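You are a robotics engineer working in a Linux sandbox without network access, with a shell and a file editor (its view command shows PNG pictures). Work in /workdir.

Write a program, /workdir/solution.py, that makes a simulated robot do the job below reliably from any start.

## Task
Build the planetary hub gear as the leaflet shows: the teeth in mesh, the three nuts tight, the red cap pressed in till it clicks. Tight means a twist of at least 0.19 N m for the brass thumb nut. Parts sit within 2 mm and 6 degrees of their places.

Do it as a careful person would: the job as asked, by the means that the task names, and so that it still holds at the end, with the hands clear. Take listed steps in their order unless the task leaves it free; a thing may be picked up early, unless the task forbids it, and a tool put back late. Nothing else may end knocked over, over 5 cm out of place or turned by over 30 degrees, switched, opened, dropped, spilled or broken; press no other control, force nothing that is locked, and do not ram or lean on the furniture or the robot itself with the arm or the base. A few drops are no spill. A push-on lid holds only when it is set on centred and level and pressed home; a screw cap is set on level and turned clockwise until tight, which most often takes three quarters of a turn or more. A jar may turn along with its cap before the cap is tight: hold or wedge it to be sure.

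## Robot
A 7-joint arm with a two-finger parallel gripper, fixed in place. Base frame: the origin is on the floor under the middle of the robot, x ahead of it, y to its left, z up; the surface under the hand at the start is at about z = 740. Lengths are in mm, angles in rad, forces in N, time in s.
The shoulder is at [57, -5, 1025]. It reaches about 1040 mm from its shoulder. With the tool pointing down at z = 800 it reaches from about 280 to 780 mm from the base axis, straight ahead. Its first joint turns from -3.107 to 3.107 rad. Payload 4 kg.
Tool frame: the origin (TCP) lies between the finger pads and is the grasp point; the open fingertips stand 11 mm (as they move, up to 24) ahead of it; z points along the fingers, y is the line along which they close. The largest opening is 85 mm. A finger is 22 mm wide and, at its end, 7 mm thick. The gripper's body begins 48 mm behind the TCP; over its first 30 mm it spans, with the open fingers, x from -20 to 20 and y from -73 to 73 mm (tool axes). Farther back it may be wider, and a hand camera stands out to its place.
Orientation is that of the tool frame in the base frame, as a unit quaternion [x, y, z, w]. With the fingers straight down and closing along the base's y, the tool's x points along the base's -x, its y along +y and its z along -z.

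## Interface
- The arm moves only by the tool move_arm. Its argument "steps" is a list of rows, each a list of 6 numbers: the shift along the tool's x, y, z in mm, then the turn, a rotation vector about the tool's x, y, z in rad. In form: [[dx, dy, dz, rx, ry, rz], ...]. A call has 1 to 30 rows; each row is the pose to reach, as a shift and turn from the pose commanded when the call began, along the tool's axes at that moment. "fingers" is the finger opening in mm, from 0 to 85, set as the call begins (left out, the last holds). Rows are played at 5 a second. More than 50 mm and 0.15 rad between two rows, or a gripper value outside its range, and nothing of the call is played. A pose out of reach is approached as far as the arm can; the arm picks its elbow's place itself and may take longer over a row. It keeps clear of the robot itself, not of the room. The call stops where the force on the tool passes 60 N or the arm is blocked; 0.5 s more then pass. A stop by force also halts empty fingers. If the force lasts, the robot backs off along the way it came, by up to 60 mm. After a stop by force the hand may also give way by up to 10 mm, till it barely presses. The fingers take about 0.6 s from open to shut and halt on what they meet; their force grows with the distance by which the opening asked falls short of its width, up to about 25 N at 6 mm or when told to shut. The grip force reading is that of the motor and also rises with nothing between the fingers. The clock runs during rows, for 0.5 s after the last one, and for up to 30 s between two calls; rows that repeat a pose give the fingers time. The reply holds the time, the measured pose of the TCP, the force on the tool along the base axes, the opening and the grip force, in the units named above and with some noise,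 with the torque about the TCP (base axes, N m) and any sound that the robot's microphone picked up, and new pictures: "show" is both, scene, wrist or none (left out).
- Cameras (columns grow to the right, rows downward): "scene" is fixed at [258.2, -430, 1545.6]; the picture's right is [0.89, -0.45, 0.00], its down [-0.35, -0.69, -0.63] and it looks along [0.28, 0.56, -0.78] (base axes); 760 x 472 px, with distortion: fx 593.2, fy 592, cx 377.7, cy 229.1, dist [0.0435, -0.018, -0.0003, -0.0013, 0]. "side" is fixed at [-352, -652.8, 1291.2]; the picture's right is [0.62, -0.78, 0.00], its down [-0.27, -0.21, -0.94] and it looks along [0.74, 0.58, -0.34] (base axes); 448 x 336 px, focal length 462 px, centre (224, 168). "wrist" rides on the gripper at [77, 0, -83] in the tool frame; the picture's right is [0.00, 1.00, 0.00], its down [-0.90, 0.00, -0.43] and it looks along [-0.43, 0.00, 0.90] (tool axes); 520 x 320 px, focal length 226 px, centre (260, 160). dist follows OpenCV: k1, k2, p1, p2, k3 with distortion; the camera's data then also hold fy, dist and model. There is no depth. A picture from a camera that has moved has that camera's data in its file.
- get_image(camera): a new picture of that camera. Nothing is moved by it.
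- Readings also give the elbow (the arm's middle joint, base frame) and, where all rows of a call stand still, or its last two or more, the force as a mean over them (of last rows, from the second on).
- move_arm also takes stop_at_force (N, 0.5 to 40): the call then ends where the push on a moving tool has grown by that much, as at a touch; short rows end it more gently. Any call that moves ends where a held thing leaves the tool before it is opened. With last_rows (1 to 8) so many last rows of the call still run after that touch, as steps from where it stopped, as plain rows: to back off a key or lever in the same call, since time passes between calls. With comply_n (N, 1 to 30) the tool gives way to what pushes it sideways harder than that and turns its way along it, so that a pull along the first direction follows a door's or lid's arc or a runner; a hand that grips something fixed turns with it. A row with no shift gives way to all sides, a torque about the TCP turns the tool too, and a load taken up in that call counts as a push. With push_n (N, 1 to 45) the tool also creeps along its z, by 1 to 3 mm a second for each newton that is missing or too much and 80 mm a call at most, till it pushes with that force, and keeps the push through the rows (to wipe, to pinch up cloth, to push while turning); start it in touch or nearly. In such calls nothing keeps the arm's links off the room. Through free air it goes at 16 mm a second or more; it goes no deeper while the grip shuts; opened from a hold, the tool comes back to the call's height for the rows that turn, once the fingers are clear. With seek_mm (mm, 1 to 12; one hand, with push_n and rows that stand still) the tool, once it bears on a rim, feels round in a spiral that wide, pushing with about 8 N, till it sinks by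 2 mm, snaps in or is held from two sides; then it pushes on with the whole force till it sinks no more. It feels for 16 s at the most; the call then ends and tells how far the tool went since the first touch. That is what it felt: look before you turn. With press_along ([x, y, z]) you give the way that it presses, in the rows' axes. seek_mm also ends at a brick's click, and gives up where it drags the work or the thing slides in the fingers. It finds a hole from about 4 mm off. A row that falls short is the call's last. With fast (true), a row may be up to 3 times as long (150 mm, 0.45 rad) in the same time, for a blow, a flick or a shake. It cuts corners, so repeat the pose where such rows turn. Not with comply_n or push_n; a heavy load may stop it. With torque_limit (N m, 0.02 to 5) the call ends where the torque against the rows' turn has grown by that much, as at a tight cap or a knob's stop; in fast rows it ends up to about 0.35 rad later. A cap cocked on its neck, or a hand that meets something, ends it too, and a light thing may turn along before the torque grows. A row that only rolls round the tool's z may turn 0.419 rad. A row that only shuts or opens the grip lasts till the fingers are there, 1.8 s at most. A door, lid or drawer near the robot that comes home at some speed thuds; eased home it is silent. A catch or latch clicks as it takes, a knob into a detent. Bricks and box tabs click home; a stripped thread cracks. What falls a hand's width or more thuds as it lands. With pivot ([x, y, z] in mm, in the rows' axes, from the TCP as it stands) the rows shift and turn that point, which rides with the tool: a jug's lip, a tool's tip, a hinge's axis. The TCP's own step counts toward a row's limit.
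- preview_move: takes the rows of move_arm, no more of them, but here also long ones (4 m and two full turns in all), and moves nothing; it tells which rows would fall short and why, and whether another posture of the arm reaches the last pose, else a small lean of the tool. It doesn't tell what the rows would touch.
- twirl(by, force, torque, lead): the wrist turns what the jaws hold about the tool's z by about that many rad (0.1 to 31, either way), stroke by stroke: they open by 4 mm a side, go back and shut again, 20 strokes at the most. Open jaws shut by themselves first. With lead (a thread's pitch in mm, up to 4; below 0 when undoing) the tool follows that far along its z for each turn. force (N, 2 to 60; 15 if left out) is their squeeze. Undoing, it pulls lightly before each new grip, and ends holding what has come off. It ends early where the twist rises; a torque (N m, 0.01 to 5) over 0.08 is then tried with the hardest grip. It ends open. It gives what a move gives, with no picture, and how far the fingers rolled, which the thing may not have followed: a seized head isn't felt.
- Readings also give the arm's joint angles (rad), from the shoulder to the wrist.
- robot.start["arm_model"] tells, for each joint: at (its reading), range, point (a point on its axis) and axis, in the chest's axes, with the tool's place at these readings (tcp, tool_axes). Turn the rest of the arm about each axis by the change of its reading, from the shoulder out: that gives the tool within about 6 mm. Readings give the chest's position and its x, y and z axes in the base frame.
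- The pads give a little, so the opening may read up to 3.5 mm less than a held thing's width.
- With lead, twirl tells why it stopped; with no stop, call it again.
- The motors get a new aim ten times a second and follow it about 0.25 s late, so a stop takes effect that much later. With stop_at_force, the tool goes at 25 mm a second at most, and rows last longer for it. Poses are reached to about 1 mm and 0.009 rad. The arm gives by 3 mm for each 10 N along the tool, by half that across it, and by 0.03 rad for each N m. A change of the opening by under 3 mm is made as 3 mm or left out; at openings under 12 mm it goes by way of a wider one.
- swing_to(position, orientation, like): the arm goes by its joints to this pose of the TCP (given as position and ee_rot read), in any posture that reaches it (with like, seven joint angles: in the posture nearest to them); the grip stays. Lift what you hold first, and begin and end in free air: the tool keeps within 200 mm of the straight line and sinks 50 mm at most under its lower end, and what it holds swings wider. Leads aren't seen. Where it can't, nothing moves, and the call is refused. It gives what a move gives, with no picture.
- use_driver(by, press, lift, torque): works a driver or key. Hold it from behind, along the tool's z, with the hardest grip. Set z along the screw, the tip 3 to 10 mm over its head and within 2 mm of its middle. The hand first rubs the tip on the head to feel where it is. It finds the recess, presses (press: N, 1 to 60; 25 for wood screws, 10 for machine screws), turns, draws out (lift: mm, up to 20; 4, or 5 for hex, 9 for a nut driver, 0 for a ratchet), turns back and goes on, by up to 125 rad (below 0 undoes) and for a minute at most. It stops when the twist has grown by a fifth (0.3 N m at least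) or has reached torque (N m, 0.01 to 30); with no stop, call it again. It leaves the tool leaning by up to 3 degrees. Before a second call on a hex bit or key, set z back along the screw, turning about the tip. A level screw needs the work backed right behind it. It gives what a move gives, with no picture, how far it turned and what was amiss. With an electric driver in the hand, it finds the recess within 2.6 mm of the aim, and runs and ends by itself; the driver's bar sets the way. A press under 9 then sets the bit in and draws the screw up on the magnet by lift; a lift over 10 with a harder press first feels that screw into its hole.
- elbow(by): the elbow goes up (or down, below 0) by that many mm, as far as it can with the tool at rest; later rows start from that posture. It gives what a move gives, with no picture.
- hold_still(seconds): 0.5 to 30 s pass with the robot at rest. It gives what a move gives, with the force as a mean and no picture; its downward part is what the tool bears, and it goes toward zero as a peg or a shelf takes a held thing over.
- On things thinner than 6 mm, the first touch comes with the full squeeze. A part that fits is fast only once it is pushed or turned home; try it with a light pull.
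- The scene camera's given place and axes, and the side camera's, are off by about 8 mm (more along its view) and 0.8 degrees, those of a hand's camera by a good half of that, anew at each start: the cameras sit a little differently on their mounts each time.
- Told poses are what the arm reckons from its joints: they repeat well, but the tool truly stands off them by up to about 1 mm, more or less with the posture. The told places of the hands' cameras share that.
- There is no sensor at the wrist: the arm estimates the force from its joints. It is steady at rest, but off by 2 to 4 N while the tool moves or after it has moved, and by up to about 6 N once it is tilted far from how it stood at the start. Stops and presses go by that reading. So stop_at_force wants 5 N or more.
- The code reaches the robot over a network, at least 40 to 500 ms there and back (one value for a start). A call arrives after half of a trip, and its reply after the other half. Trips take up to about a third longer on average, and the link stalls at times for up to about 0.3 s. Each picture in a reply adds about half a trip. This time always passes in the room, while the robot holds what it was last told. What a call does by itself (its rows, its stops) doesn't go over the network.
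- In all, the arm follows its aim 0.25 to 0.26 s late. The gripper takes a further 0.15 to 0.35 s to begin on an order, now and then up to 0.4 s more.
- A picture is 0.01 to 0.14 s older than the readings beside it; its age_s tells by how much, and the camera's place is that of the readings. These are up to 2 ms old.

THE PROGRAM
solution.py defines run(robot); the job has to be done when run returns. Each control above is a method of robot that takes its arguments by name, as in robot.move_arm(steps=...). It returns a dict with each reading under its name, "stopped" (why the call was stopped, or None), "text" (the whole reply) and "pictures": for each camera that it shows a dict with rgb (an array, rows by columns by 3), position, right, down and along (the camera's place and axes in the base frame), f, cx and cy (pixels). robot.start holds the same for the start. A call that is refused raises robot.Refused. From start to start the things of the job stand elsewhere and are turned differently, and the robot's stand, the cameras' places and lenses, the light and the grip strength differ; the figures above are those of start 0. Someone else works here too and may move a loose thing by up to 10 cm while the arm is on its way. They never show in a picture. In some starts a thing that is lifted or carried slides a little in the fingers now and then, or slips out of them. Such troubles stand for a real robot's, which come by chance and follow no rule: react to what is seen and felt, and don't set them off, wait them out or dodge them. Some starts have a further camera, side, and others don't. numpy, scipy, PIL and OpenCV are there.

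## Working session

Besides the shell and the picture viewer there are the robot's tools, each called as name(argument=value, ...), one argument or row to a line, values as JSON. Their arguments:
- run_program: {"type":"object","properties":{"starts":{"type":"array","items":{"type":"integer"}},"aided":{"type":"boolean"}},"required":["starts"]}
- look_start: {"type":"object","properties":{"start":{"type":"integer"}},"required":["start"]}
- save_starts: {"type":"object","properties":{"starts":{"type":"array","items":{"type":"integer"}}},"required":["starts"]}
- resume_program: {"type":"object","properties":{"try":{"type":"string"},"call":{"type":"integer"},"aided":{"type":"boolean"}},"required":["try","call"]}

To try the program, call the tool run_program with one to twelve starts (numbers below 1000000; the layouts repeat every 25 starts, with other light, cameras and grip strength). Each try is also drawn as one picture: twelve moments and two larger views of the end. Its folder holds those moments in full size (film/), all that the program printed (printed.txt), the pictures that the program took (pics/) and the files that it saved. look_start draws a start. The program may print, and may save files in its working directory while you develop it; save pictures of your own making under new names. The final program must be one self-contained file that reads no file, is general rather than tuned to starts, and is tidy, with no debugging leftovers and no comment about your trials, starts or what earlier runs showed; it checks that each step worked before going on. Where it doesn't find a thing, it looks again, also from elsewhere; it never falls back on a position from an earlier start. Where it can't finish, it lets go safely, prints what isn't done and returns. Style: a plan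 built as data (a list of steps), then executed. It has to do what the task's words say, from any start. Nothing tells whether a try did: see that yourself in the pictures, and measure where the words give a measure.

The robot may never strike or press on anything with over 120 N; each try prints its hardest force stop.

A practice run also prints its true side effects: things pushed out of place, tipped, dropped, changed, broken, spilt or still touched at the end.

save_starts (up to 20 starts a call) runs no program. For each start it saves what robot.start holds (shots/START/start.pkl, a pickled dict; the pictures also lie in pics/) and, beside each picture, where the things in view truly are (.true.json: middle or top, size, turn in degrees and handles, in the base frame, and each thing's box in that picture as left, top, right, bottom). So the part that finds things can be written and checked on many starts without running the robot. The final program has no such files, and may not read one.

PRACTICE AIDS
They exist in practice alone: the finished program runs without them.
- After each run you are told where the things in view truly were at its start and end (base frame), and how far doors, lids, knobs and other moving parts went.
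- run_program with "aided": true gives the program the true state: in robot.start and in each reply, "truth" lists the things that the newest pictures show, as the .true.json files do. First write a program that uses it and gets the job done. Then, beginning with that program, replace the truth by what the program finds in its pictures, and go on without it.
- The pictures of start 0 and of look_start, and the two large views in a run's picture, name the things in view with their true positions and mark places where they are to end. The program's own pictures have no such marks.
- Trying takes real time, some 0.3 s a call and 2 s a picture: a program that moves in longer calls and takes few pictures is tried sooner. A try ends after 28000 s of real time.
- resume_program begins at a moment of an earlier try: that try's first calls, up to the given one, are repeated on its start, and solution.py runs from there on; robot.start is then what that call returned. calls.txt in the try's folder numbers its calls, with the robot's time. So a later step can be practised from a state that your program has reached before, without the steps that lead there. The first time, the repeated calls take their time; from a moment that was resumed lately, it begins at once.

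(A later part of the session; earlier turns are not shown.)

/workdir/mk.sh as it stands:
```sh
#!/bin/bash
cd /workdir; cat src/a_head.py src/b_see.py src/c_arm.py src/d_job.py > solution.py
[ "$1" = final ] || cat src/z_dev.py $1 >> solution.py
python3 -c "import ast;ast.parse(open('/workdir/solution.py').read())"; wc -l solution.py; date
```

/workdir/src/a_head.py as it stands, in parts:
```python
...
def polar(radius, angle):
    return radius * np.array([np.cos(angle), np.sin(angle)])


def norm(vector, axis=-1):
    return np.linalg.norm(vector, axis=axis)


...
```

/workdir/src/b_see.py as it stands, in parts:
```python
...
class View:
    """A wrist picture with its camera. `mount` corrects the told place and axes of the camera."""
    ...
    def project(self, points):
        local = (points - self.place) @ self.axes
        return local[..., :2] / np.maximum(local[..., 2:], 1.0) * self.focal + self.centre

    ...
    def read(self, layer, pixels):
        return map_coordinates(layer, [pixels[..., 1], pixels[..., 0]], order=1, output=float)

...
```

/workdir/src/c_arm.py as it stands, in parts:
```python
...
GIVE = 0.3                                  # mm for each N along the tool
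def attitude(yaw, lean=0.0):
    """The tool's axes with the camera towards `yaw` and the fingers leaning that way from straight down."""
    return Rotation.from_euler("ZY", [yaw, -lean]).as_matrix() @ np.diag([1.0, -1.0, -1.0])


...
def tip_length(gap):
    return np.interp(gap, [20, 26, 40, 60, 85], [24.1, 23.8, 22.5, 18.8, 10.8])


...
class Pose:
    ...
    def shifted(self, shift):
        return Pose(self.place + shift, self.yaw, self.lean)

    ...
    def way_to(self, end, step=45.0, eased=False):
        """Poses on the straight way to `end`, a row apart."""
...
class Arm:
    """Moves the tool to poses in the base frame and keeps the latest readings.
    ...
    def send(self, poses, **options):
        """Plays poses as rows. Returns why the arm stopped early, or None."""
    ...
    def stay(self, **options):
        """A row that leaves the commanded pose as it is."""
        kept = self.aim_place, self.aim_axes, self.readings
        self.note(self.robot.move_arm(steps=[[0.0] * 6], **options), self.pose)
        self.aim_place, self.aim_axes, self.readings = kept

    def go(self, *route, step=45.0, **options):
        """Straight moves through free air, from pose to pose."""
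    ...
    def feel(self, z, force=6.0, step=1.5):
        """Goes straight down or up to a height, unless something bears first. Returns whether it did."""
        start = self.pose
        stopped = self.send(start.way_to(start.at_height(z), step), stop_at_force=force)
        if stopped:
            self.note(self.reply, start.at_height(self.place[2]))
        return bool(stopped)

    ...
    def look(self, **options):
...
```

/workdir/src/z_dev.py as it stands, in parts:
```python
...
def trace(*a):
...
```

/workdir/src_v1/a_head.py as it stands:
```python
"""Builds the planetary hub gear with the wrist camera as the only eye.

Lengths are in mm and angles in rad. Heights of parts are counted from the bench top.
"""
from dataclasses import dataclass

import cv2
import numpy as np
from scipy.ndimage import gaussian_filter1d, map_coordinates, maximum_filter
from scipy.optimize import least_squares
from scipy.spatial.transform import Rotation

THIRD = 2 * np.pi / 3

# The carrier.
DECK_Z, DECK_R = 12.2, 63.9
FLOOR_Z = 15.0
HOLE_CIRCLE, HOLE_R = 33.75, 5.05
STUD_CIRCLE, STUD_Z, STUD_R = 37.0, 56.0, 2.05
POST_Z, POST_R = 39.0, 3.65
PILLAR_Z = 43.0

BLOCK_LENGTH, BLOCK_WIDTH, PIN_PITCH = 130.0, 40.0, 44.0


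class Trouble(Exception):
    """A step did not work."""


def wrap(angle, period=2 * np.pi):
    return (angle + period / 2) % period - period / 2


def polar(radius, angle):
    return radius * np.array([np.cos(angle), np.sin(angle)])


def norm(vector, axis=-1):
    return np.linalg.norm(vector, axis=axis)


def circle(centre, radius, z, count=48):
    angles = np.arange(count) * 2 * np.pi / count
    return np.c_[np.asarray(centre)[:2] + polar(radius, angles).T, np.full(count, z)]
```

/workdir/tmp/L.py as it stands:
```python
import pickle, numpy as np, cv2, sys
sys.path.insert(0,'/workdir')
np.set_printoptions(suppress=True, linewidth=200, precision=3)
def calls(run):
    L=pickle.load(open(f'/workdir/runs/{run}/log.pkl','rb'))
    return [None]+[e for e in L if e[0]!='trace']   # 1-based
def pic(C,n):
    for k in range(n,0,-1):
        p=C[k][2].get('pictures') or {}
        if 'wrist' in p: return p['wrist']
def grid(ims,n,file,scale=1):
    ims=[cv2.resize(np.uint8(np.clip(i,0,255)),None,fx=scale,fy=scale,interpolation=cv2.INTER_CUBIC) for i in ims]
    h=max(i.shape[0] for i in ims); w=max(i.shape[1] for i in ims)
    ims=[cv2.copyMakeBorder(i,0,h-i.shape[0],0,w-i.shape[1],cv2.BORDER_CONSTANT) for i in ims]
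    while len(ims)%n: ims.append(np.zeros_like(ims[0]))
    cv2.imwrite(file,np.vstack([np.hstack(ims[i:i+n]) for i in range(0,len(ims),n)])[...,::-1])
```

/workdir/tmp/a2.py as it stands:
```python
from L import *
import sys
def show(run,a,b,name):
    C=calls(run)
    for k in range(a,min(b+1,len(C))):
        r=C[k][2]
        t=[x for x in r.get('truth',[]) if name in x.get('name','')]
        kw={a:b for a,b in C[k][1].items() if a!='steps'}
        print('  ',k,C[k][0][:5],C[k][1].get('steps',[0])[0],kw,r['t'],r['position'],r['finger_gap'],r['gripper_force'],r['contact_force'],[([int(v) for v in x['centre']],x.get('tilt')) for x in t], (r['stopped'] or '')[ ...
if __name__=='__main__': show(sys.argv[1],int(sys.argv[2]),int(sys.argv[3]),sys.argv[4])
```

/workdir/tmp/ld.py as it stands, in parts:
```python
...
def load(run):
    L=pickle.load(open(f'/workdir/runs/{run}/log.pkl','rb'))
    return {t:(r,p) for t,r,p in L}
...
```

run_program(
  starts=[0,2,5,9,11,12,14,15],
  aided=true,
)

```text
start 0: the program ran to its end; ended at 449 s after 271 calls; force stops 0; side effects: none; picture: runs/012_start0/film.png
truly, at the start (base frame, mm): planet carrier middle [511.0, 132.0, 768.0], turned -166.0 degrees; black ring gear middle [698.0, 246.0, 749.0], turned 121.0 degrees; planet pin middle [528.0, 345.0, 766.0], turned -94.0 degrees; planet gear middle [641.0, -91.0, 752.0], turned 18.0 degrees; planet pin middle [526.0, 301.0, 766.0], turned -94.0 degrees; planet gear middle [396.0, -101.0, 752.0], turned 76.0 degrees; planet pin middle [523.0, 258.0, 766.0], turned -94.0 degrees; planet gear middle [749.0, 79.0, 752.0], turned -56.0 degrees; bronze thrust washer middle [552.0, -5.0, 756.0], turned -97.0 degrees; bronze thrust washer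 middle [547.0, -51.0, 756.0], turned -97.0 degrees; bronze thrust washer middle [541.0, -96.0, 756.0], turned -97.0 degrees; bronze thrust washer middle [535.0, -142.0, 756.0], turned -97.0 degrees; sun gear middle [460.0, -47.0, 752.0], turned -65.0 degrees; blue carrier cover middle [538.0, 534.0, 749.0], turned 93.0 degrees; brass thumb nut middle [366.0, 42.0, 751.0], turned -156.0 degrees; brass thumb nut middle [611.0, -243.0, 751.0], turned -176.0 degrees
truly, at the end (base frame, mm): planet carrier middle [511.0, 132.0, 768.0], turned -166.0 degrees; black ring gear middle [698.0, 246.0, 749.0], turned 121.0 degrees; planet pin middle [528.0, 345.0, 766.0], turned -94.0 degrees; planet gear middle [405.0, -310.0, 752.0], turned -18.0 degrees; planet pin middle [416.0, 381.0, 745.0], turned -63.0 degrees; planet gear middle [291.0, -299.0, 752.0], turned 41.0 degrees; planet pin middle [485.0, 305.0, 745.0], turned -57.0 degrees; planet gear middle [779.0, 168.0, 752.0], turned -66.0 degrees; bronze thrust washer middle [454.0, -209.0, 741.0], turned -116.0 degrees; bronze thrust washer middle [653.0, 22.0, 741.0], turned -87.0 degrees; bronze thrust washer middle [541.0, -96.0, 756.0], turned -97.0 degrees; bronze thrust washer middle [526.0, -298.0, 741.0], turned -122.0 degrees; sun gear middle [371.0, 183.0, 752.0], turned -33.0 degrees; blue carrier cover middle [538.0, 534.0, 749.0], turned 93.0 degrees; brass thumb nut middle [313.0, 318.0, 751.0], turned -115.0 degrees; brass thumb nut middle [531.0, -406.0, 751.0], turned 166.0 degrees
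['[270] STEP cap 0 t 448.2 cpu 7.4']

start 2: the program ran to its end; ended at 481 s after 246 calls; force stops 0; side effects: none; picture: runs/012_start2/film.png
truly, at the start (base frame, mm): planet carrier middle [454.0, 164.0, 768.0], turned 16.0 degrees; black ring gear middle [740.0, 342.0, 749.0], turned 128.0 degrees; planet pin middle [556.0, 394.0, 766.0], turned -119.0 degrees; planet gear middle [761.0, -45.0, 752.0], turned -129.0 degrees; planet pin middle [534.0, 355.0, 766.0], turned -119.0 degrees; planet gear middle [646.0, 78.0, 752.0], turned -174.0 degrees; planet pin middle [513.0, 317.0, 766.0], turned -119.0 degrees; planet gear middle [678.0, -159.0, 752.0], turned -177.0 degrees; bronze thrust washer middle [609.0, 9.0, 756.0], turned -100.0 degrees; bronze thrust washer middle [601.0, -36.0, 756.0], turned -100.0 degrees; bronze thrust washer middle [592.0, -82.0, 756.0], turned -100.0 degrees; bronze thrust washer middle [584.0, -127.0, 756.0], turned -100.0 degrees; sun gear middle [723.0, 159.0, 752.0], turned -146.0 degrees; blue carrier cover middle [693.0, 539.0, 749.0], turned 86.0 degrees; brass thumb nut middle [521.0, -76.0, 751.0], turned 81.0 degrees; brass thumb nut middle [514.0, -139.0, 751.0], turned -96.0 degrees
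truly, at the end (base frame, mm): planet carrier middle [454.0, 164.0, 768.0], turned 16.0 degrees; black ring gear middle [740.0, 342.0, 749.0], turned 128.0 degrees; planet pin middle [556.0, 394.0, 766.0], turned -119.0 degrees; planet gear middle [337.0, 276.0, 752.0], turned -88.0 degrees; planet pin middle [534.0, 355.0, 766.0], turned -114.0 degrees; planet gear middle [646.0, 74.0, 752.0], turned -174.0 degrees; planet pin middle [442.0, 317.0, 745.0], turned -132.0 degrees; planet gear middle [429.0, -213.0, 752.0], turned 163.0 degrees; bronze thrust washer middle [613.0, 181.0, 741.0], turned -72.0 degrees; bronze thrust washer middle [450.0, -9.0, 741.0], turned -86.0 degrees; bronze thrust washer middle [592.0, -82.0, 756.0], turned -100.0 degrees; bronze thrust washer middle [533.0, -251.0, 741.0], turned -120.0 degrees; sun gear middle [455.0, 441.0, 752.0], turned -119.0 degrees; blue carrier cover middle [693.0, 539.0, 749.0], turned 86.0 degrees; brass thumb nut middle [454.0, -97.0, 751.0], turned 75.0 degrees; brass thumb nut middle [346.0, -277.0, 751.0], turned -106.0 degrees
['[245] STEP cap 0 t 479.6 cpu 7.6']

start 5: the program ran to its end; ended at 343 s after 207 calls; force stops 0; side effects: none; picture: runs/012_start5/film.png
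truly, at the start (base frame, mm): planet carrier middle [609.0, 121.0, 768.0], turned 83.0 degrees; black ring gear middle [647.0, 284.0, 749.0], turned -90.0 degrees; planet pin middle [425.0, 270.0, 766.0], turned -56.0 degrees; planet gear middle [643.0, -66.0, 752.0], turned -157.0 degrees; planet pin middle [450.0, 233.0, 766.0], turned -56.0 degrees; planet gear middle [463.0, 68.0, 752.0], turned 84.0 degrees; planet pin middle [474.0, 197.0, 766.0], turned -56.0 degrees; planet gear middle [391.0, -215.0, 752.0], turned -2.0 degrees; bronze thrust washer middle [469.0, -10.0, 756.0], turned -95.0 degrees; bronze thrust washer middle [465.0, -56.0, 756.0], turned -95.0 degrees; bronze thrust washer middle [461.0, -102.0, 756.0], turned -95.0 degrees; bronze thrust washer middle [457.0, -148.0, 756.0], turned -95.0 degrees; sun gear middle [821.0, -143.0, 752.0], turned 110.0 degrees; blue carrier cover middle [755.0, 435.0, 749.0], turned -42.0 degrees; brass thumb nut middle [619.0, -125.0, 751.0], turned -159.0 degrees; brass thumb nut middle [736.0, -170.0, 751.0], turned -74.0 degrees
truly, at the end (base frame, mm): planet carrier middle [609.0, 121.0, 768.0], turned 83.0 degrees; black ring gear middle [647.0, 284.0, 749.0], turned -90.0 degrees; planet pin middle [315.0, 319.0, 745.0], turned -104.0 degrees; planet gear middle [658.0, -56.0, 752.0], turned -156.0 degrees; planet pin middle [459.0, 374.0, 745.0], turned -126.0 degrees; planet gear middle [463.0, 68.0, 752.0], turned 84.0 degrees; planet pin middle [474.0, 197.0, 766.0], turned -56.0 degrees; planet gear middle [392.0, -215.0, 752.0], turned -2.0 degrees; bronze thrust washer middle [402.0, 120.0, 741.0], turned -67.0 degrees; bronze thrust washer middle [465.0, -56.0, 756.0], turned -95.0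 degrees; bronze thrust washer middle [446.0, -317.0, 741.0], turned -125.0 degrees; bronze thrust washer middle [457.0, -148.0, 756.0], turned -95.0 degrees; sun gear middle [821.0, -143.0, 752.0], turned 110.0 degrees; blue carrier cover middle [755.0, 435.0, 749.0], turned -42.0 degrees; brass thumb nut middle [548.0, -391.0, 750.0], turned -161.0 degrees; brass thumb nut middle [478.0, -428.0, 751.0], turned -92.0 degrees
['[206] STEP cap 0 t 341.1 cpu 6.9']

start 9: the program ran to its end; ended at 412 s after 226 calls; force stops 0; side effects: none; picture: runs/012_start9/film.png
truly, at the start (base frame, mm): planet carrier middle [575.0, 103.0, 768.0], turned -87.0 degrees; black ring gear middle [717.0, 341.0, 749.0], turned 159.0 degrees; planet pin middle [587.0, 320.0, 766.0], turned -102.0 degrees; planet gear middle [387.0, 90.0, 752.0], turned 168.0 degrees; planet pin middle [577.0, 277.0, 766.0], turned -102.0 degrees; planet gear middle [347.0, -107.0, 752.0], turned 111.0 degrees; planet pin middle [568.0, 234.0, 766.0], turned -102.0 degrees; planet gear middle [335.0, -17.0, 752.0], turned -180.0 degrees; bronze thrust washer middle [547.0, -50.0, 756.0], turned -86.0 degrees; bronze thrust washer middle [550.0, -95.0, 756.0], turned -86.0 degrees; bronze thrust washer middle [554.0, -141.0, 756.0], turned -86.0 degrees; bronze thrust washer middle [557.0, -187.0, 756.0], turned -86.0 degrees; sun gear middle [653.0, -239.0, 752.0], turned 100.0 degrees; blue carrier cover middle [665.0, 550.0, 749.0], turned 49.0 degrees; brass thumb nut middle [721.0, 82.0, 751.0], turned -130.0 degrees; brass thumb nut middle [768.0, -94.0, 751.0], turned 19.0 degrees
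truly, at the end (base frame, mm): planet carrier middle [575.0, 103.0, 768.0], turned -87.0 degrees; black ring gear middle [717.0, 341.0, 749.0], turned 159.0 degrees; planet pin middle [587.0, 320.0, 766.0], turned -102.0 degrees; planet gear middle [349.0, 240.0, 752.0], turned -164.0 degrees; planet pin middle [439.0, 394.0, 745.0], turned -138.0 degrees; planet gear middle [428.0, -156.0, 752.0], turned 114.0 degrees; planet pin middle [451.0, 231.0, 745.0], turned -27.0 degrees; planet gear middle [350.0, -245.0, 752.0], turned 161.0 degrees; bronze thrust washer middle [547.0, -49.0, 756.0], turned -86.0 degrees; bronze thrust washer middle [550.0, -96.0, 756.0], turned -86.0 degrees; bronze thrust washer middle [554.0, -141.0, 756.0], turned -86.0 degrees; bronze thrust washer middle [459.0, -258.0, 741.0], turned -125.0 degrees; sun gear middle [594.0, -310.0, 752.0], turned 83.0 degrees; blue carrier cover middle [665.0, 550.0, 749.0], turned 49.0 degrees; brass thumb nut middle [720.0, 81.0, 751.0], turned -133.0 degrees; brass thumb nut middle [661.0, -40.0, 751.0], turned 138.0 degrees
['[225] STEP cap 0 t 410.2 cpu 7.2']

start 11: the program ran to its end; ended at 366 s after 225 calls; force stops 0; side effects: none; picture: runs/012_start11/film.png
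truly, at the start (base frame, mm): planet carrier middle [544.0, 213.0, 768.0], turned 175.0 degrees; black ring gear middle [711.0, 424.0, 749.0], turned -30.0 degrees; planet pin middle [444.0, 408.0, 766.0], turned -57.0 degrees; planet gear middle [631.0, 60.0, 752.0], turned -100.0 degrees; planet pin middle [468.0, 371.0, 766.0], turned -57.0 degrees; planet gear middle [497.0, -212.0, 752.0], turned 170.0 degrees; planet pin middle [492.0, 334.0, 766.0], turned -57.0 degrees; planet gear middle [582.0, -120.0, 752.0], turned 85.0 degrees; bronze thrust washer middle [536.0, 86.0, 756.0], turned -85.0 degrees; bronze thrust washer middle [540.0, 40.0, 756.0], turned -85.0 degrees; bronze thrust washer middle [544.0, -6.0, 756.0], turned -85.0 degrees; bronze thrust washer middle [549.0, -52.0, 756.0], turned -85.0 degrees; sun gear middle [877.0, -78.0, 752.0], turned 69.0 degrees; blue carrier cover middle [574.0, 622.0, 749.0], turned -107.0 degrees; brass thumb nut middle [382.0, 99.0, 751.0], turned -34.0 degrees; brass thumb nut middle [654.0, 147.0, 751.0], turned 17.0 degrees
truly, at the end (base frame, mm): planet carrier middle [544.0, 213.0, 768.0], turned 175.0 degrees; black ring gear middle [711.0, 424.0, 749.0], turned -30.0 degrees; planet pin middle [338.0, 498.0, 745.0], turned 17.0 degrees; planet gear middle [676.0, -206.0, 752.0], turned -124.0 degrees; planet pin middle [358.0, 331.0, 745.0], turned -147.0 degrees; planet gear middle [560.0, -275.0, 752.0], turned 174.0 degrees; planet pin middle [492.0, 334.0, 766.0], turned -57.0 degrees; planet gear middle [582.0, -120.0, 752.0], turned 89.0 degrees; bronze thrust washer middle [658.0, -55.0, 741.0], turned -97.0 degrees; bronze thrust washer middle [540.0, 40.0, 756.0], turned -85.0 degrees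; bronze thrust washer middle [397.0, -67.0, 741.0], turned -98.0 degrees; bronze thrust washer middle [549.0, -52.0, 756.0], turned -85.0 degrees; sun gear middle [877.0, -78.0, 752.0], turned 69.0 degrees; blue carrier cover middle [574.0, 622.0, 749.0], turned -107.0 degrees; brass thumb nut middle [361.0, 206.0, 752.0], turned -140.0 degrees; brass thumb nut middle [647.0, 132.0, 752.0], turned -2.0 degrees
['[224] STEP cap 0 t 365.1 cpu 7.8']
[162] TROUBLE nut a move ended early (stopped in row 5: the held thing left the tool; the commanded pose is no

start 12: the program ran to its end; ended at 441 s after 242 calls; force stops 0; side effects: none; picture: runs/012_start12/film.png
truly, at the start (base frame, mm): planet carrier middle [465.0, 318.0, 768.0], turned 21.0 degrees; black ring gear middle [721.0, 413.0, 749.0], turned -5.0 degrees; planet pin middle [564.0, 546.0, 766.0], turned -78.0 degrees; planet gear middle [656.0, 28.0, 752.0], turned -91.0 degrees; planet pin middle [573.0, 503.0, 766.0], turned -78.0 degrees; planet gear middle [691.0, -35.0, 752.0], turned -19.0 degrees; planet pin middle [582.0, 460.0, 766.0], turned -78.0 degrees; planet gear middle [627.0, 134.0, 752.0], turned 31.0 degrees; bronze thrust washer middle [507.0, 169.0, 756.0], turned -91.0 degrees; bronze thrust washer middle [506.0, 123.0, 756.0], turned -91.0 degrees; bronze thrust washer middle [506.0, 77.0, 756.0], turned -91.0 degrees; bronze thrust washer middle [505.0, 31.0, 756.0], turned -91.0 degrees; sun gear middle [711.0, 171.0, 752.0], turned -133.0 degrees; blue carrier cover middle [544.0, 709.0, 749.0], turned 49.0 degrees; brass thumb nut middle [835.0, 11.0, 751.0], turned 118.0 degrees; brass thumb nut middle [672.0, 252.0, 751.0], turned 107.0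 degrees
truly, at the end (base frame, mm): planet carrier middle [465.0, 318.0, 768.0], turned 21.0 degrees; black ring gear middle [721.0, 413.0, 749.0], turned -5.0 degrees; planet pin middle [564.0, 546.0, 766.0], turned -78.0 degrees; planet gear middle [655.0, 24.0, 752.0], turned -92.0 degrees; planet pin middle [573.0, 503.0, 766.0], turned -78.0 degrees; planet gear middle [692.0, -34.0, 752.0], turned -18.0 degrees; planet pin middle [440.0, 490.0, 745.0], turned -81.0 degrees; planet gear middle [626.0, -140.0, 752.0], turned -2.0 degrees; bronze thrust washer middle [375.0, 394.0, 741.0], turned -38.0 degrees; bronze thrust washer middle [441.0, -24.0, 741.0], turned -89.0 degrees; bronze thrust washer middle [516.0, -104.0, 741.0], turned -100.0 degrees; bronze thrust washer middle [505.0, 31.0, 756.0], turned -91.0 degrees; sun gear middle [418.0, -136.0, 752.0], turned -156.0 degrees; blue carrier cover middle [544.0, 709.0, 749.0], turned 49.0 degrees; brass thumb nut middle [835.0, 11.0, 751.0], turned 118.0 degrees; brass thumb nut middle [329.0, 450.0, 751.0], turned 160.0 degrees
['[241] STEP cap 0 t 439.2 cpu 8.5']

start 14: the program ran to its end; ended at 406 s after 229 calls; force stops 0; side effects: none; picture: runs/012_start14/film.png
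truly, at the start (base frame, mm): planet carrier middle [474.0, 315.0, 768.0], turned -77.0 degrees; black ring gear middle [698.0, 385.0, 749.0], turned 110.0 degrees; planet pin middle [464.0, 565.0, 766.0], turned -66.0 degrees; planet gear middle [453.0, 159.0, 752.0], turned -28.0 degrees; planet pin middle [482.0, 524.0, 766.0], turned -66.0 degrees; planet gear middle [670.0, 117.0, 752.0], turned 139.0 degrees; planet pin middle [499.0, 484.0, 766.0], turned -66.0 degrees; planet gear middle [599.0, 108.0, 752.0], turned -107.0 degrees; bronze thrust washer middle [525.0, 186.0, 756.0], turned -90.0 degrees; bronze thrust washer middle [525.0, 140.0, 756.0], turned -90.0 degrees; bronze thrust washer middle [525.0, 94.0, 756.0], turned -90.0 degrees; bronze thrust washer middle [525.0, 48.0, 756.0], turned -90.0 degrees; sun gear middle [788.0, -64.0, 752.0], turned -13.0 degrees; blue carrier cover middle [652.0, 575.0, 749.0], turned 153.0 degrees; brass thumb nut middle [713.0, -18.0, 751.0], turned -24.0 degrees; brass thumb nut middle [558.0, -43.0, 751.0], turned 146.0 degrees
truly, at the end (base frame, mm): planet carrier middle [474.0, 315.0, 768.0], turned -77.0 degrees; black ring gear middle [698.0, 385.0, 749.0], turned 110.0 degrees; planet pin middle [347.0, 555.0, 745.0], turned -156.0 degrees; planet gear middle [411.0, -129.0, 752.0], turned -65.0 degrees; planet pin middle [390.0, 455.0, 745.0], turned -146.0 degrees; planet gear middle [672.0, -83.0, 752.0], turned 122.0 degrees; planet pin middle [500.0, 483.0, 766.0], turned -67.0 degrees; planet gear middle [687.0, 110.0, 752.0], turned -112.0 degrees; bronze thrust washer middle [305.0, 291.0, 741.0], turned -45.0 degrees; bronze thrust washer middle [452.0, -40.0, 741.0], turned -96.0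 degrees; bronze thrust washer middle [512.0, -130.0, 741.0], turned -109.0 degrees; bronze thrust washer middle [525.0, 48.0, 756.0], turned -90.0 degrees; sun gear middle [788.0, -64.0, 752.0], turned -13.0 degrees; blue carrier cover middle [652.0, 575.0, 749.0], turned 153.0 degrees; brass thumb nut middle [620.0, -132.0, 751.0], turned -31.0 degrees; brass thumb nut middle [582.0, -75.0, 751.0], turned 137.0 degrees
['[228] STEP cap 0 t 404.9 cpu 8.4']

start 15: the program ran to its end; ended at 418 s after 235 calls; force stops 0; side effects: none; picture: runs/012_start15/film.png
truly, at the start (base frame, mm): planet carrier middle [470.0, 221.0, 768.0], turned 170.0 degrees; black ring gear middle [688.0, 441.0, 749.0], turned 79.0 degrees; planet pin middle [540.0, 441.0, 766.0], turned -106.0 degrees; planet gear middle [612.0, 272.0, 752.0], turned -166.0 degrees; planet pin middle [528.0, 399.0, 766.0], turned -106.0 degrees; planet gear middle [612.0, -166.0, 752.0], turned 141.0 degrees; planet pin middle [516.0, 356.0, 766.0], turned -106.0 degrees; planet gear middle [334.0, -10.0, 752.0], turned -73.0 degrees; bronze thrust washer middle [551.0, 99.0, 756.0], turned -87.0 degrees; bronze thrust washer middle [554.0, 53.0, 756.0], turned -87.0 degrees; bronze thrust washer middle [556.0, 7.0, 756.0], turned -87.0 degrees; bronze thrust washer middle [558.0, -39.0, 756.0], turned -87.0 degrees; sun gear middle [699.0, 66.0, 752.0], turned 105.0 degrees; blue carrier cover middle [417.0, 500.0, 749.0], turned -76.0 degrees; brass thumb nut middle [774.0, 218.0, 751.0], turned 160.0 degrees; brass thumb nut middle [705.0, 175.0, 751.0], turned 136.0 degrees
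truly, at the end (base frame, mm): planet carrier middle [470.0, 221.0, 768.0], turned 170.0 degrees; black ring gear middle [688.0, 441.0, 749.0], turned 79.0 degrees; planet pin middle [540.0, 441.0, 766.0], turned -106.0 degrees; planet gear middle [668.0, -62.0, 752.0], turned 146.0 degrees; planet pin middle [327.0, 390.0, 745.0], turned -174.0 degrees; planet gear middle [570.0, -260.0, 752.0], turned 138.0 degrees; planet pin middle [398.0, 306.0, 745.0], turned -4.0 degrees; planet gear middle [334.0, -10.0, 752.0], turned -73.0 degrees; bronze thrust washer middle [551.0, 99.0, 756.0], turned -87.0 degrees; bronze thrust washer middle [440.0, -45.0, 741.0], turned -99.0 degrees; bronze thrust washer middle [406.0, -161.0, 741.0], turned -116.0 degrees; bronze thrust washer middle [520.0, -138.0, 741.0], turned -103.0 degrees; sun gear middle [699.0, 66.0, 752.0], turned 105.0 degrees; blue carrier cover middle [417.0, 500.0, 749.0], turned -76.0 degrees; brass thumb nut middle [774.0, 218.0, 751.0], turned 160.0 degrees; brass thumb nut middle [651.0, 185.0, 752.0], turned 160.0 degrees
['[234] STEP cap 0 t 416.6 cpu 8.0']
```

```bash
cd /workdir; python3 - <<'E'
import glob,re,collections
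D=collections.defaultdict(list)
for f in sorted(glob.glob('runs/012_*/trace.txt')):
    for l in open(f):
        m=re.match(r'\[(\d+)\] DROP (\w+) (\d+) (\d+) \[(.*?)\] (.*)',l)
        if m:
            t=eval(m[6]); D[m[2],int(m[3]),int(m[4])].append(None if not t else (t[1] if m[2] not in('washer','pin') else f"{t[1]}@{int(t[0][2]-740)}"))
for k in sorted(D): print(k,*D[k])
E
grep -h PINCH runs/012*/trace.txt | cut -c1-90; grep -h -E "TROUBLE|CRASH" runs/012*/trace.txt | cut -c1-150
```

```text
('cap', 0, 0) None None
('cap', 10, 24) None
('cap', 10, 45) None None None
('cap', 30, 45) None
('nut', 0, 0) None None 0
('nut', 10, 24) 0 90 90
('nut', 10, 45) 0 0 0 None 66 0
('nut', 30, 24) 90
('nut', 30, 45) 0 0 0 0
('nut', 70, 45) 0 0 90 0 None
('pin', 0, 0) 0@26
('pin', 10, 45) 90@5 90@5 90@5
('pin', 30, 24) 90@5 90@5
('pin', 30, 45) 90@5 90@5 90@5
('pin', 70, 45) 90@5 90@5 90@5 90@5 90@5 90@5
('planet', 0, 0) 0 0 0 0 0 0 0
('planet', 10, 24) 0 0 0
('planet', 10, 45) 0 0 0 0 0
('planet', 30, 24) 0
('planet', 30, 45) 0 0 0 0
('planet', 70, 45) 0 0 0 0
('sun', 0, 0) 0 0 0
('sun', 10, 24) 0
('sun', 30, 24) 0 0 0
('sun', 30, 45) 0 180 0 0 0
('washer', 0, 0) 0@16 0@16 0@16
('washer', 10, 24) 0@1 0@1 0@1 0@1
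('washer', 10, 45) 0@1 0@1 0@1 0@1 0@1 0@1 0@1
('washer', 30, 24) 0@1 0@1
('washer', 30, 45) 0@1 0@1 0@1 0@1 0@1
('washer', 70, 45) 0@1 0@1
[59] PINCH True 23.8 0.0 0.0 ([653.0, 23.0, 741.0], 0)
[86] PINCH True 23.8 0.0 0.0 ([454.0, -209.0, 741.0], 0)
[113] PINCH True 23.8 0.0 0.0 ([526.0, -298.0, 741.0], 0)
[69] PINCH True 23.6 0.0 0.0 ([397.0, -67.0, 741.0], 0)
[96] PINCH True 23.7 0.0 0.0 ([657.0, -55.0, 741.0], 0)
[59] PINCH False 23.5 0.0 0.0 ([375.0, 394.0, 741.0], 0)
[86] PINCH True 23.3 0.0 0.0 ([441.0, -25.0, 741.0], 0)
[113] PINCH True 23.5 0.0 0.0 ([516.0, -104.0, 741.0], 0)
[59] PINCH True 23.6 0.0 0.0 ([452.0, -42.0, 741.0], 0)
[86] PINCH True 23.5 0.0 0.0 ([305.0, 290.0, 741.0], 0)
[113] PINCH True 23.5 0.0 0.0 ([512.0, -130.0, 741.0], 0)
[59] PINCH True 23.9 0.0 0.0 ([440.0, -42.0, 741.0], 0)
[86] PINCH True 23.6 0.0 0.0 ([520.0, -137.0, 741.0], 0)
[113] PINCH True 23.7 0.0 0.0 ([407.0, -159.0, 741.0], 0)
[59] PINCH True 23.6 0.0 0.0 ([450.0, -12.0, 741.0], 0)
[86] PINCH True 23.7 0.0 0.0 ([613.0, 180.0, 741.0], 0)
[113] PINCH True 23.7 0.0 0.0 ([533.0, -251.0, 741.0], 0)
[59] PINCH True 23.4 0.0 0.0 ([402.0, 120.0, 741.0], 0)
[86] PINCH True 23.5 0.0 0.0 ([446.0, -316.0, 741.0], 0)
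[79] PINCH True 23.7 0.0 0.0 ([459.0, -258.0, 741.0], 0)
[162] TROUBLE nut a move ended early (stopped in row 5: the held thing left the tool; the commanded pose is now the measured one)
```

```bash
cd /workdir/tmp; python3 a2.py 012_start0 54 60 zzz; grep -E "calib" ../runs/012_start0/trace.txt | tail -1; python3 - <<'E'
from L import *
import glob,re,os
ims=[]
for f in sorted(glob.glob('/workdir/runs/012_*/trace.txt')):
    run=f.split('/')[-2]; C=None
    for l in open(f):
        m=re.match(r'\[(\d+)\] DROP cap',l)
        if m:
            C=C or calls(run); ims.append(pic(C,int(m[1]))['rgb'][20:200,130:390])
C=calls('012_start0')
ims.append(pic(C,59)['rgb'][80:260,130:390])
grid(ims,4,'/workdir/tmp/g.png',1)
E
```

```text
   54 move_ 1 {'show': 'wrist'} 98.9 [598.0, 20.2, 794.0] 32.0 0.1 [-0.3, 0.1, -1.2] []  
   55 move_ 8 {'fingers': 32} 101.2 [652.4, 21.7, 766.8] 32.0 0.1 [2.0, 0.8, 0.1] []  
   56 move_ 11 {'stop_at_force': 6.0} 103.6 [652.3, 21.9, 763.5] 32.0 0.1 [1.5, -0.3, 1.1] [] stopped in row 9: the force on the tool  
   57 move_ 1 {'fingers': 0} 104.8 [653.3, 22.2, 765.8] 0.0 15.0 [1.8, 0.6, 3.9] []  
   58 move_ 4 {} 105.8 [652.5, 21.5, 777.5] 0.0 20.0 [0.0, -0.6, -1.4] [] stopped in row 3: the held thing left th 
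   59 move_ 1 {'show': 'wrist'} 106.6 [652.5, 21.6, 777.6] 0.0 19.9 [0.0, -0.6, -1.4] []  
   60 move_ 2 {} 107.7 [653.3, 22.0, 765.8] 0.0 15.3 [0.0, -1.5, 9.2] []  
[34] calib [ -1.2609  -1.7081   9.1235  -0.0109  -0.0068   0.0016 510.9866 131.7944   0.7736 739.7     -0.2956   0.3888] 0.07699350486968953
```

View /workdir/tmp/g.png

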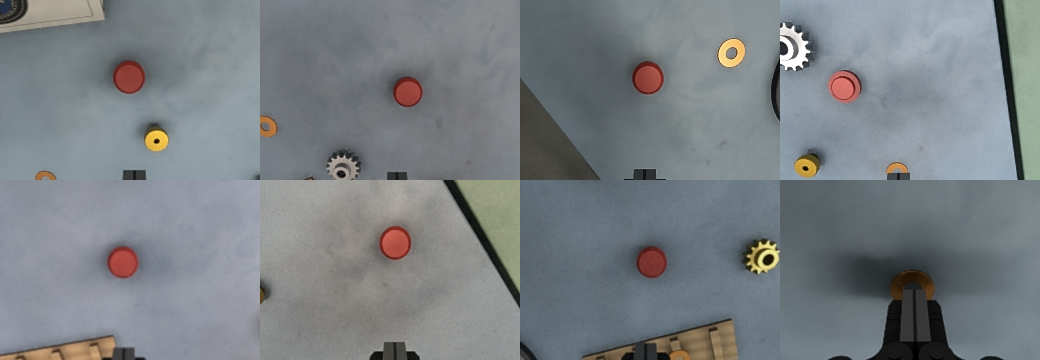

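```bash
cd /workdir; cat > tmp/dev_pinch.py <<'E'

def _run(robot):
    arm = Arm(robot); floor = 739.7
    def where():
        t = [x for x in arm.reply["truth"] if "washer" in x["name"] and "rack" not in x["name"]]
        t = min(t, key=lambda x: norm(np.array(x["centre"][:2]) - [653, 22]))
        return np.array(t["centre"]), t.get("tilt")
    for press, gap, lean in ((0, 24.5, 0), (8, 24.5, 0), (8, 22.5, 0), (16, 24.5, 0), (16, 0, 0), (4, 24.5, 0.3), (10, 24.5, 0.3), (10, 0, 0.3), (4, 24.5, 0.7), (8, 22, 0.7)):
        arm.look()
        xy = where()[0][:2]
        ax = attitude(0.0, lean)
        corner = np.r_[xy - polar(11 * max(0.0, 1 - lean / 0.3), 0.0), floor]
        pose = Pose(corner + 11 * ax[:, 0] - tip_length(30) * ax[:, 2], 0.0, lean)
        arm.go(pose.shifted([0, 0, 5]), fingers=30)
        arm.feel(pose.place[2] - 5, 6.0, 1.0)
        z0 = arm.place[2] - pose.place[2]
        if press: arm.send([arm.pose.shifted([0, 0, -GIVE * press])])
        f0 = arm.reply["contact_force"][2]
        arm.stay(fingers=gap)
        z1, g1, gf = arm.place[2] - pose.place[2], arm.gap, arm.reply["gripper_force"]
        arm.send(arm.pose.way_to(pose.shifted([0, 0, 15]), 4.0)); arm.look()
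        g2, w2 = arm.gap, where()
        arm.stay(fingers=0); arm.look()
        trace("PINCH", press, gap, lean, "z", round(z0, 1), round(z1, 1), "f", f0, "gap", g1, gf, g2, w2, "shut", arm.gap, where())
        arm.send(arm.pose.way_to(pose.shifted([0, 0, 4]), 4.0)); arm.stay(fingers=32)
        arm.go(Pose(np.r_[xy - [40, 0], floor + 60], 0.0))
E
./mk.sh tmp/dev_pinch.py
```

```text
1259 solution.py
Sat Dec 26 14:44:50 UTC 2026
```

resume_program(
  try="012_start0",
  call=54,
  aided=true,
)

```text
start 0: the program ran to its end; ended at 253 s after 121 calls; force stops 0; side effects: none; picture: runs/013_start0/film.png
truly, at the start (base frame, mm): planet carrier middle [511.0, 132.0, 768.0], turned -166.0 degrees; black ring gear middle [698.0, 246.0, 749.0], turned 121.0 degrees; planet pin middle [528.0, 345.0, 766.0], turned -94.0 degrees; planet gear middle [641.0, -91.0, 752.0], turned 18.0 degrees; planet pin middle [526.0, 301.0, 766.0], turned -94.0 degrees; planet gear middle [396.0, -101.0, 752.0], turned 76.0 degrees; planet pin middle [523.0, 258.0, 766.0], turned -94.0 degrees; planet gear middle [749.0, 79.0, 752.0], turned -56.0 degrees; bronze thrust washer middle [552.0, -5.0, 756.0], turned -97.0 degrees; bronze thrust washer middle [547.0, -51.0, 756.0], turned -97.0 degrees; bronze thrust washer middle [541.0, -96.0, 756.0], turned -97.0 degrees; bronze thrust washer middle [535.0, -142.0, 756.0], turned -97.0 degrees; sun gear middle [460.0, -47.0, 752.0], turned -65.0 degrees; blue carrier cover middle [538.0, 534.0, 749.0], turned 93.0 degrees; brass thumb nut middle [366.0, 42.0, 751.0], turned -156.0 degrees; brass thumb nut middle [611.0, -243.0, 751.0], turned -176.0 degrees
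truly, at the end (base frame, mm): planet carrier middle [511.0, 132.0, 768.0], turned -166.0 degrees; black ring gear middle [698.0, 246.0, 749.0], turned 121.0 degrees; planet pin middle [528.0, 345.0, 766.0], turned -94.0 degrees; planet gear middle [641.0, -91.0, 752.0], turned 18.0 degrees; planet pin middle [526.0, 301.0, 766.0], turned -94.0 degrees; planet gear middle [396.0, -101.0, 752.0], turned 76.0 degrees; planet pin middle [523.0, 258.0, 766.0], turned -94.0 degrees; planet gear middle [749.0, 79.0, 752.0], turned -56.0 degrees; bronze thrust washer middle [552.0, -5.0, 756.0], turned -97.0 degrees; bronze thrust washer middle [648.0, 17.0, 741.0], turned -75.0 degrees; bronze thrust washer middle [541.0, -96.0, 756.0], turned -97.0 degrees; bronze thrust washer middle [535.0, -142.0, 756.0], turned -97.0 degrees; sun gear middle [460.0, -47.0, 752.0], turned -65.0 degrees; blue carrier cover middle [538.0, 534.0, 749.0], turned 93.0 degrees; brass thumb nut middle [366.0, 42.0, 751.0], turned -156.0 degrees; brass thumb nut middle [611.0, -243.0, 751.0], turned -176.0 degrees
[]
```

```bash
cd /workdir; cat runs/013_start0/trace.txt | cut -c1-220
```

```text
[8] PINCH 0 24.5 0 z 0.7 1.1 f -0.2 gap 25.2 0.3 25.2 (array([651.,  22., 741.]), 0) shut 0.0 (array([651.,  22., 741.]), 0)
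[20] PINCH 8 24.5 0 z 0.5 2.0 f 3.0 gap 23.7 5.9 24.4 (array([651.,  23., 741.]), 0) shut 0.0 (array([651.,  23., 741.]), 0)
[30] STOPPED stopped in row 1: the held thing left the tool; the commanded pose is now the measured one
[32] PINCH 8 22.5 0 z 0.5 0.8 f 2.8 gap 25.2 19.1 16.4 (array([651.,  18., 741.]), 0) shut 0.0 (array([651.,  18., 741.]), 0)
[44] PINCH 16 24.5 0 z 0.7 0.9 f 7.9 gap 24.7 8.3 24.7 (array([651.,  18., 755.]), 0) shut 24.7 (array([651.,  18., 755.]), 0)
[56] PINCH 16 0 0 z 0.7 0.9 f 6.5 gap 24.7 24.0 24.7 (array([650.,  18., 755.]), 0) shut 24.7 (array([650.,  18., 755.]), 0)
[68] PINCH 4 24.5 0.3 z 0.7 0.7 f 1.8 gap 24.7 5.6 24.7 (array([650.,  17., 754.]), 0) shut 24.7 (array([650.,  17., 754.]), 0)
[80] PINCH 10 24.5 0.3 z 0.5 0.8 f 3.6 gap 24.7 7.0 24.7 (array([650.,  17., 755.]), 1) shut 24.7 (array([650.,  17., 755.]), 1)
[92] PINCH 10 0 0.3 z 0.6 1.0 f 4.1 gap 24.7 23.4 24.7 (array([649.,  18., 755.]), 0) shut 24.7 (array([649.,  18., 755.]), 0)
[104] PINCH 4 24.5 0.7 z 0.5 0.7 f 0.9 gap 25.2 7.2 25.2 (array([648.,  18., 754.]), 0) shut 24.7 (array([648.,  18., 754.]), 0)
[112] STOPPED stopped in row 1: the held thing left the tool; the commanded pose is now the measured one
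[116] PINCH 8 22 0.7 z 0.8 0.7 f 4.0 gap 25.2 19.1 25.2 (array([648.,  17., 757.]), 0) shut 24.7 (array([648.,  17., 757.]), 0)
[120] reaim [-0.3 -0.9  2.2] 0.012 [1.4, -0.3, -1.6]
```

```bash
cd /workdir/tmp; cat > mkfall.py <<'E'
from L import *
import glob,re,os,pickle
src=open('/workdir/src/a_head.py').read()+open('/workdir/src/b_see.py').read()
exec(src)
data=[]
for f in sorted(glob.glob('/workdir/runs/012_*/trace.txt')):
    run=f.split('/')[-2]; C=calls(run)
    st=pickle.loads(list(pickle.load(open(f'/workdir/runs/{run}/states.pkl','rb')).values())[-1]) if 0 else None
    S=pickle.load(open(f'/workdir/runs/{run}/states.pkl','rb')); st=pickle.loads(S[sorted(S)[1]])
    cur=None
    for l in open(f):
        m=re.match(r'\[(\d+)\] DROP (\w+) (\d+) (\d+) \[(.*?)\] (.*)',l)
        if m:
            cur=dict(run=run,kind=m[2],truth=eval(m[6]),spot=np.array(m[5].split(),float),views=[C[int(m[1])][2]],mount=st['mount'],floor=st['floor'],hue=st['hue']); data.append(cur)
        m=re.match(r'\[(\d+)\] VIEW',l)
        if m: cur['views'].append(C[int(m[1])][2])
pickle.dump(data,open('fall.pkl','wb'))
ims=[]
for d in data:
    if d['kind'] in('nut','sun') and len(d['views'])>1 or d['kind']=='pin' and len(ims)%7==0 and len(d['views'])>1:
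        for r in d['views'][1:]:
            v=View(r['pictures']['wrist'],d['mount']); u=v.project(np.array(d['truth'][0])).astype(int)
            ims.append(cv2.getRectSubPix(v.rgb,(90,90),(float(u[0]),float(u[1]))))
        print(d['run'],d['kind'],d['truth'])
grid(ims[:36],9,'g.png',2)
E
python3 mkfall.py
```

```text
012_start0 pin ([485.0, 305.0, 745.0], 90, -57.0)
012_start0 sun ([371.0, 183.0, 752.0], 180, -33.0)
012_start11 nut ([647.0, 132.0, 752.0], 90, -2.0)
012_start11 nut ([361.0, 206.0, 752.0], 90, -140.0)
012_start15 nut ([651.0, 185.0, 752.0], 90, 160.0)
012_start15 nut ([651.0, 185.0, 752.0], 90, 160.0)
012_start5 nut ([548.0, -391.0, 750.0], 66, -161.0)
012_start9 pin ([451.0, 231.0, 745.0], 90, -27.0)
```

View /workdir/tmp/g.png

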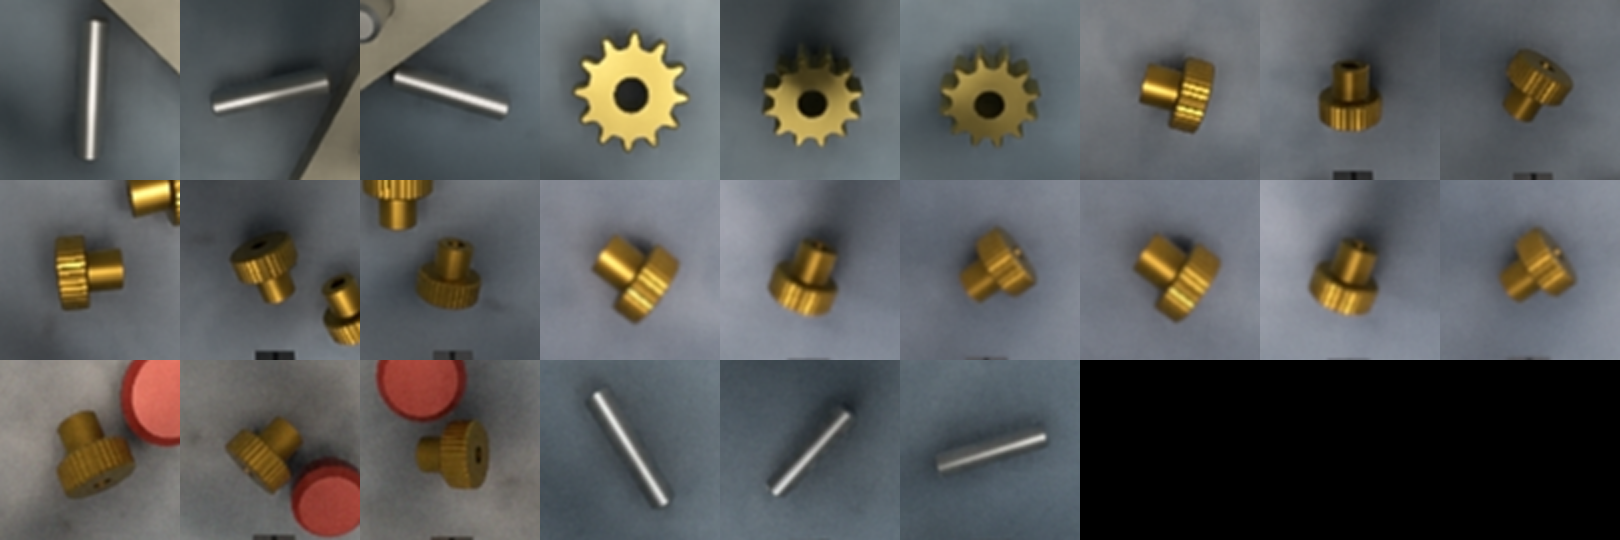

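```bash
cd /workdir; sed -n '/STEP pin 0/,/STEP pin 1/p' runs/010_start7/trace.txt | cut -c1-120; cd tmp; python3 a2.py 010_start7 102 110 "planet pin" | cut -c1-200;  sed -n '/^\[79\]/,/^\[98\]/p' ../runs/010_start16/trace.txt | cut -c1-100; sed -n '/^\[116\]/,/^\[133\]/p' ../runs/010_start2/trace.txt | cut -c1-100; python3 - <<'E'
from L import *
C=calls('010_start7'); D=calls('010_start16'); E=calls('010_start2')
ims=[pic(C,102),pic(C,105),pic(D,85),pic(D,88),pic(E,120),pic(E,123)]
grid([i['rgb'][150:290,200:320] for i in ims],6,'g.png',2.5)
E
```

```text
[97] STEP pin 0 t 188.7 cpu 10.7
[99] measure pin [540.92 561.34   0.  ] [-0.5  6.7] 1.0 1.0
[102] grip pin [-7.52 -0.16 56.  ] 10.0 23.2 [0.1, 1.5, 0.2] -0.01 0.15
[102] inhand pin [-2.72  1.06] 0.0 0.7 10.0
[105] lowered pin 0.6 [0.21 0.41] [-0.7, -0.3, 2.3]
[109] measure pin [450.2  490.61   0.  ] [0.2 0.6] 1.0 1.0
[112] grip pin [ 0.3   0.28 55.6 ] 10.0 22.9 [-1.5, 0.4, -1.4] -0.0 0.0
[112] inhand pin [-0.21 -0.48] 0.0 0.5 10.0
[115] inhand pin [-4.6   0.25] 0.0 0.5 10.0
[115] carrier [-0.113  0.095  0.002] 0.94
[117] lowered pin -0.4 [0.37 0.12] [0.1, 1.1, -0.2]
[121] carrier [0.218 0.065 0.001] 0.92
[121] seat pin 0 [0.13 0.18] 1.0
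[121] STEP pin 1 t 227.3 cpu 11.1
   102 move_ 1 {'show': 'wrist', 'fingers': 0} 196.1 [540.3, 560.6, 800.3] 10.0 23.2 [0.1, 1.5, 0.2] [([540, 562, 766], 0), ([549, 519, 766], 0), ([559, 476, 766], 0)]  
   103 move_ 5 {} 197.8 [539.6, 559.6, 817.6] 10.0 22.6 [1.0, 1.6, -0.3] [([540, 561, 783], 0), ([549, 518, 766], 0), ([559, 475, 766], 0)]  
   104 move_ 8 {} 200.0 [454.8, 496.0, 816.1] 10.0 23.0 [0.5, 0.9, -0.8] [([452, 493, 782], 9), ([549, 518, 766], 0), ([559, 475, 766], 0)]  
   105 move_ 15 {'stop_at_force': 7.0} 203.5 [454.9, 496.3, 796.4] 10.0 23.2 [-0.7, -0.3, 2.3] [([452, 494, 762], 9), ([549, 518, 766], 0), ([559, 475, 766], 0)]  
   106 move_ 1 {'fingers': 16.0} 204.9 [454.9, 496.1, 794.1] 16.0 0.1 [0.3, 0.7, -1.9] [([449, 491, 762], 1), ([549, 518, 766], 0), ([559, 475, 766], 0)]  
   107 move_ 3 {} 206.1 [454.8, 495.9, 813.4] 16.0 0.0 [0.9, 0.8, -0.5] [([450, 491, 762], 0), ([549, 518, 766], 0), ([559, 475, 766], 0)]  
   108 move_ 6 {'fingers': 20} 207.9 [416.3, 446.9, 828.1] 20.0 0.1 [0.1, -0.8, -0.4] [([450, 491, 762], 0), ([549, 518, 766], 0), ([559, 475, 766], 0)]  
   109 move_ 1 {'show': 'wrist'} 208.6 [416.0, 446.7, 827.8] 20.0 0.0 [0.0, -0.8, -0.5] [([450, 491, 762], 0), ([549, 518, 766], 0), ([559, 475, 766], 0)]  
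   110 move_ 5 {} 210.3 [450.0, 490.9, 811.4] 20.0 0.1 [-0.7, -0.5, -1.3] [([450, 491, 762], 0), ([549, 518, 766], 0), ([559, 475, 766], 0)]  
```

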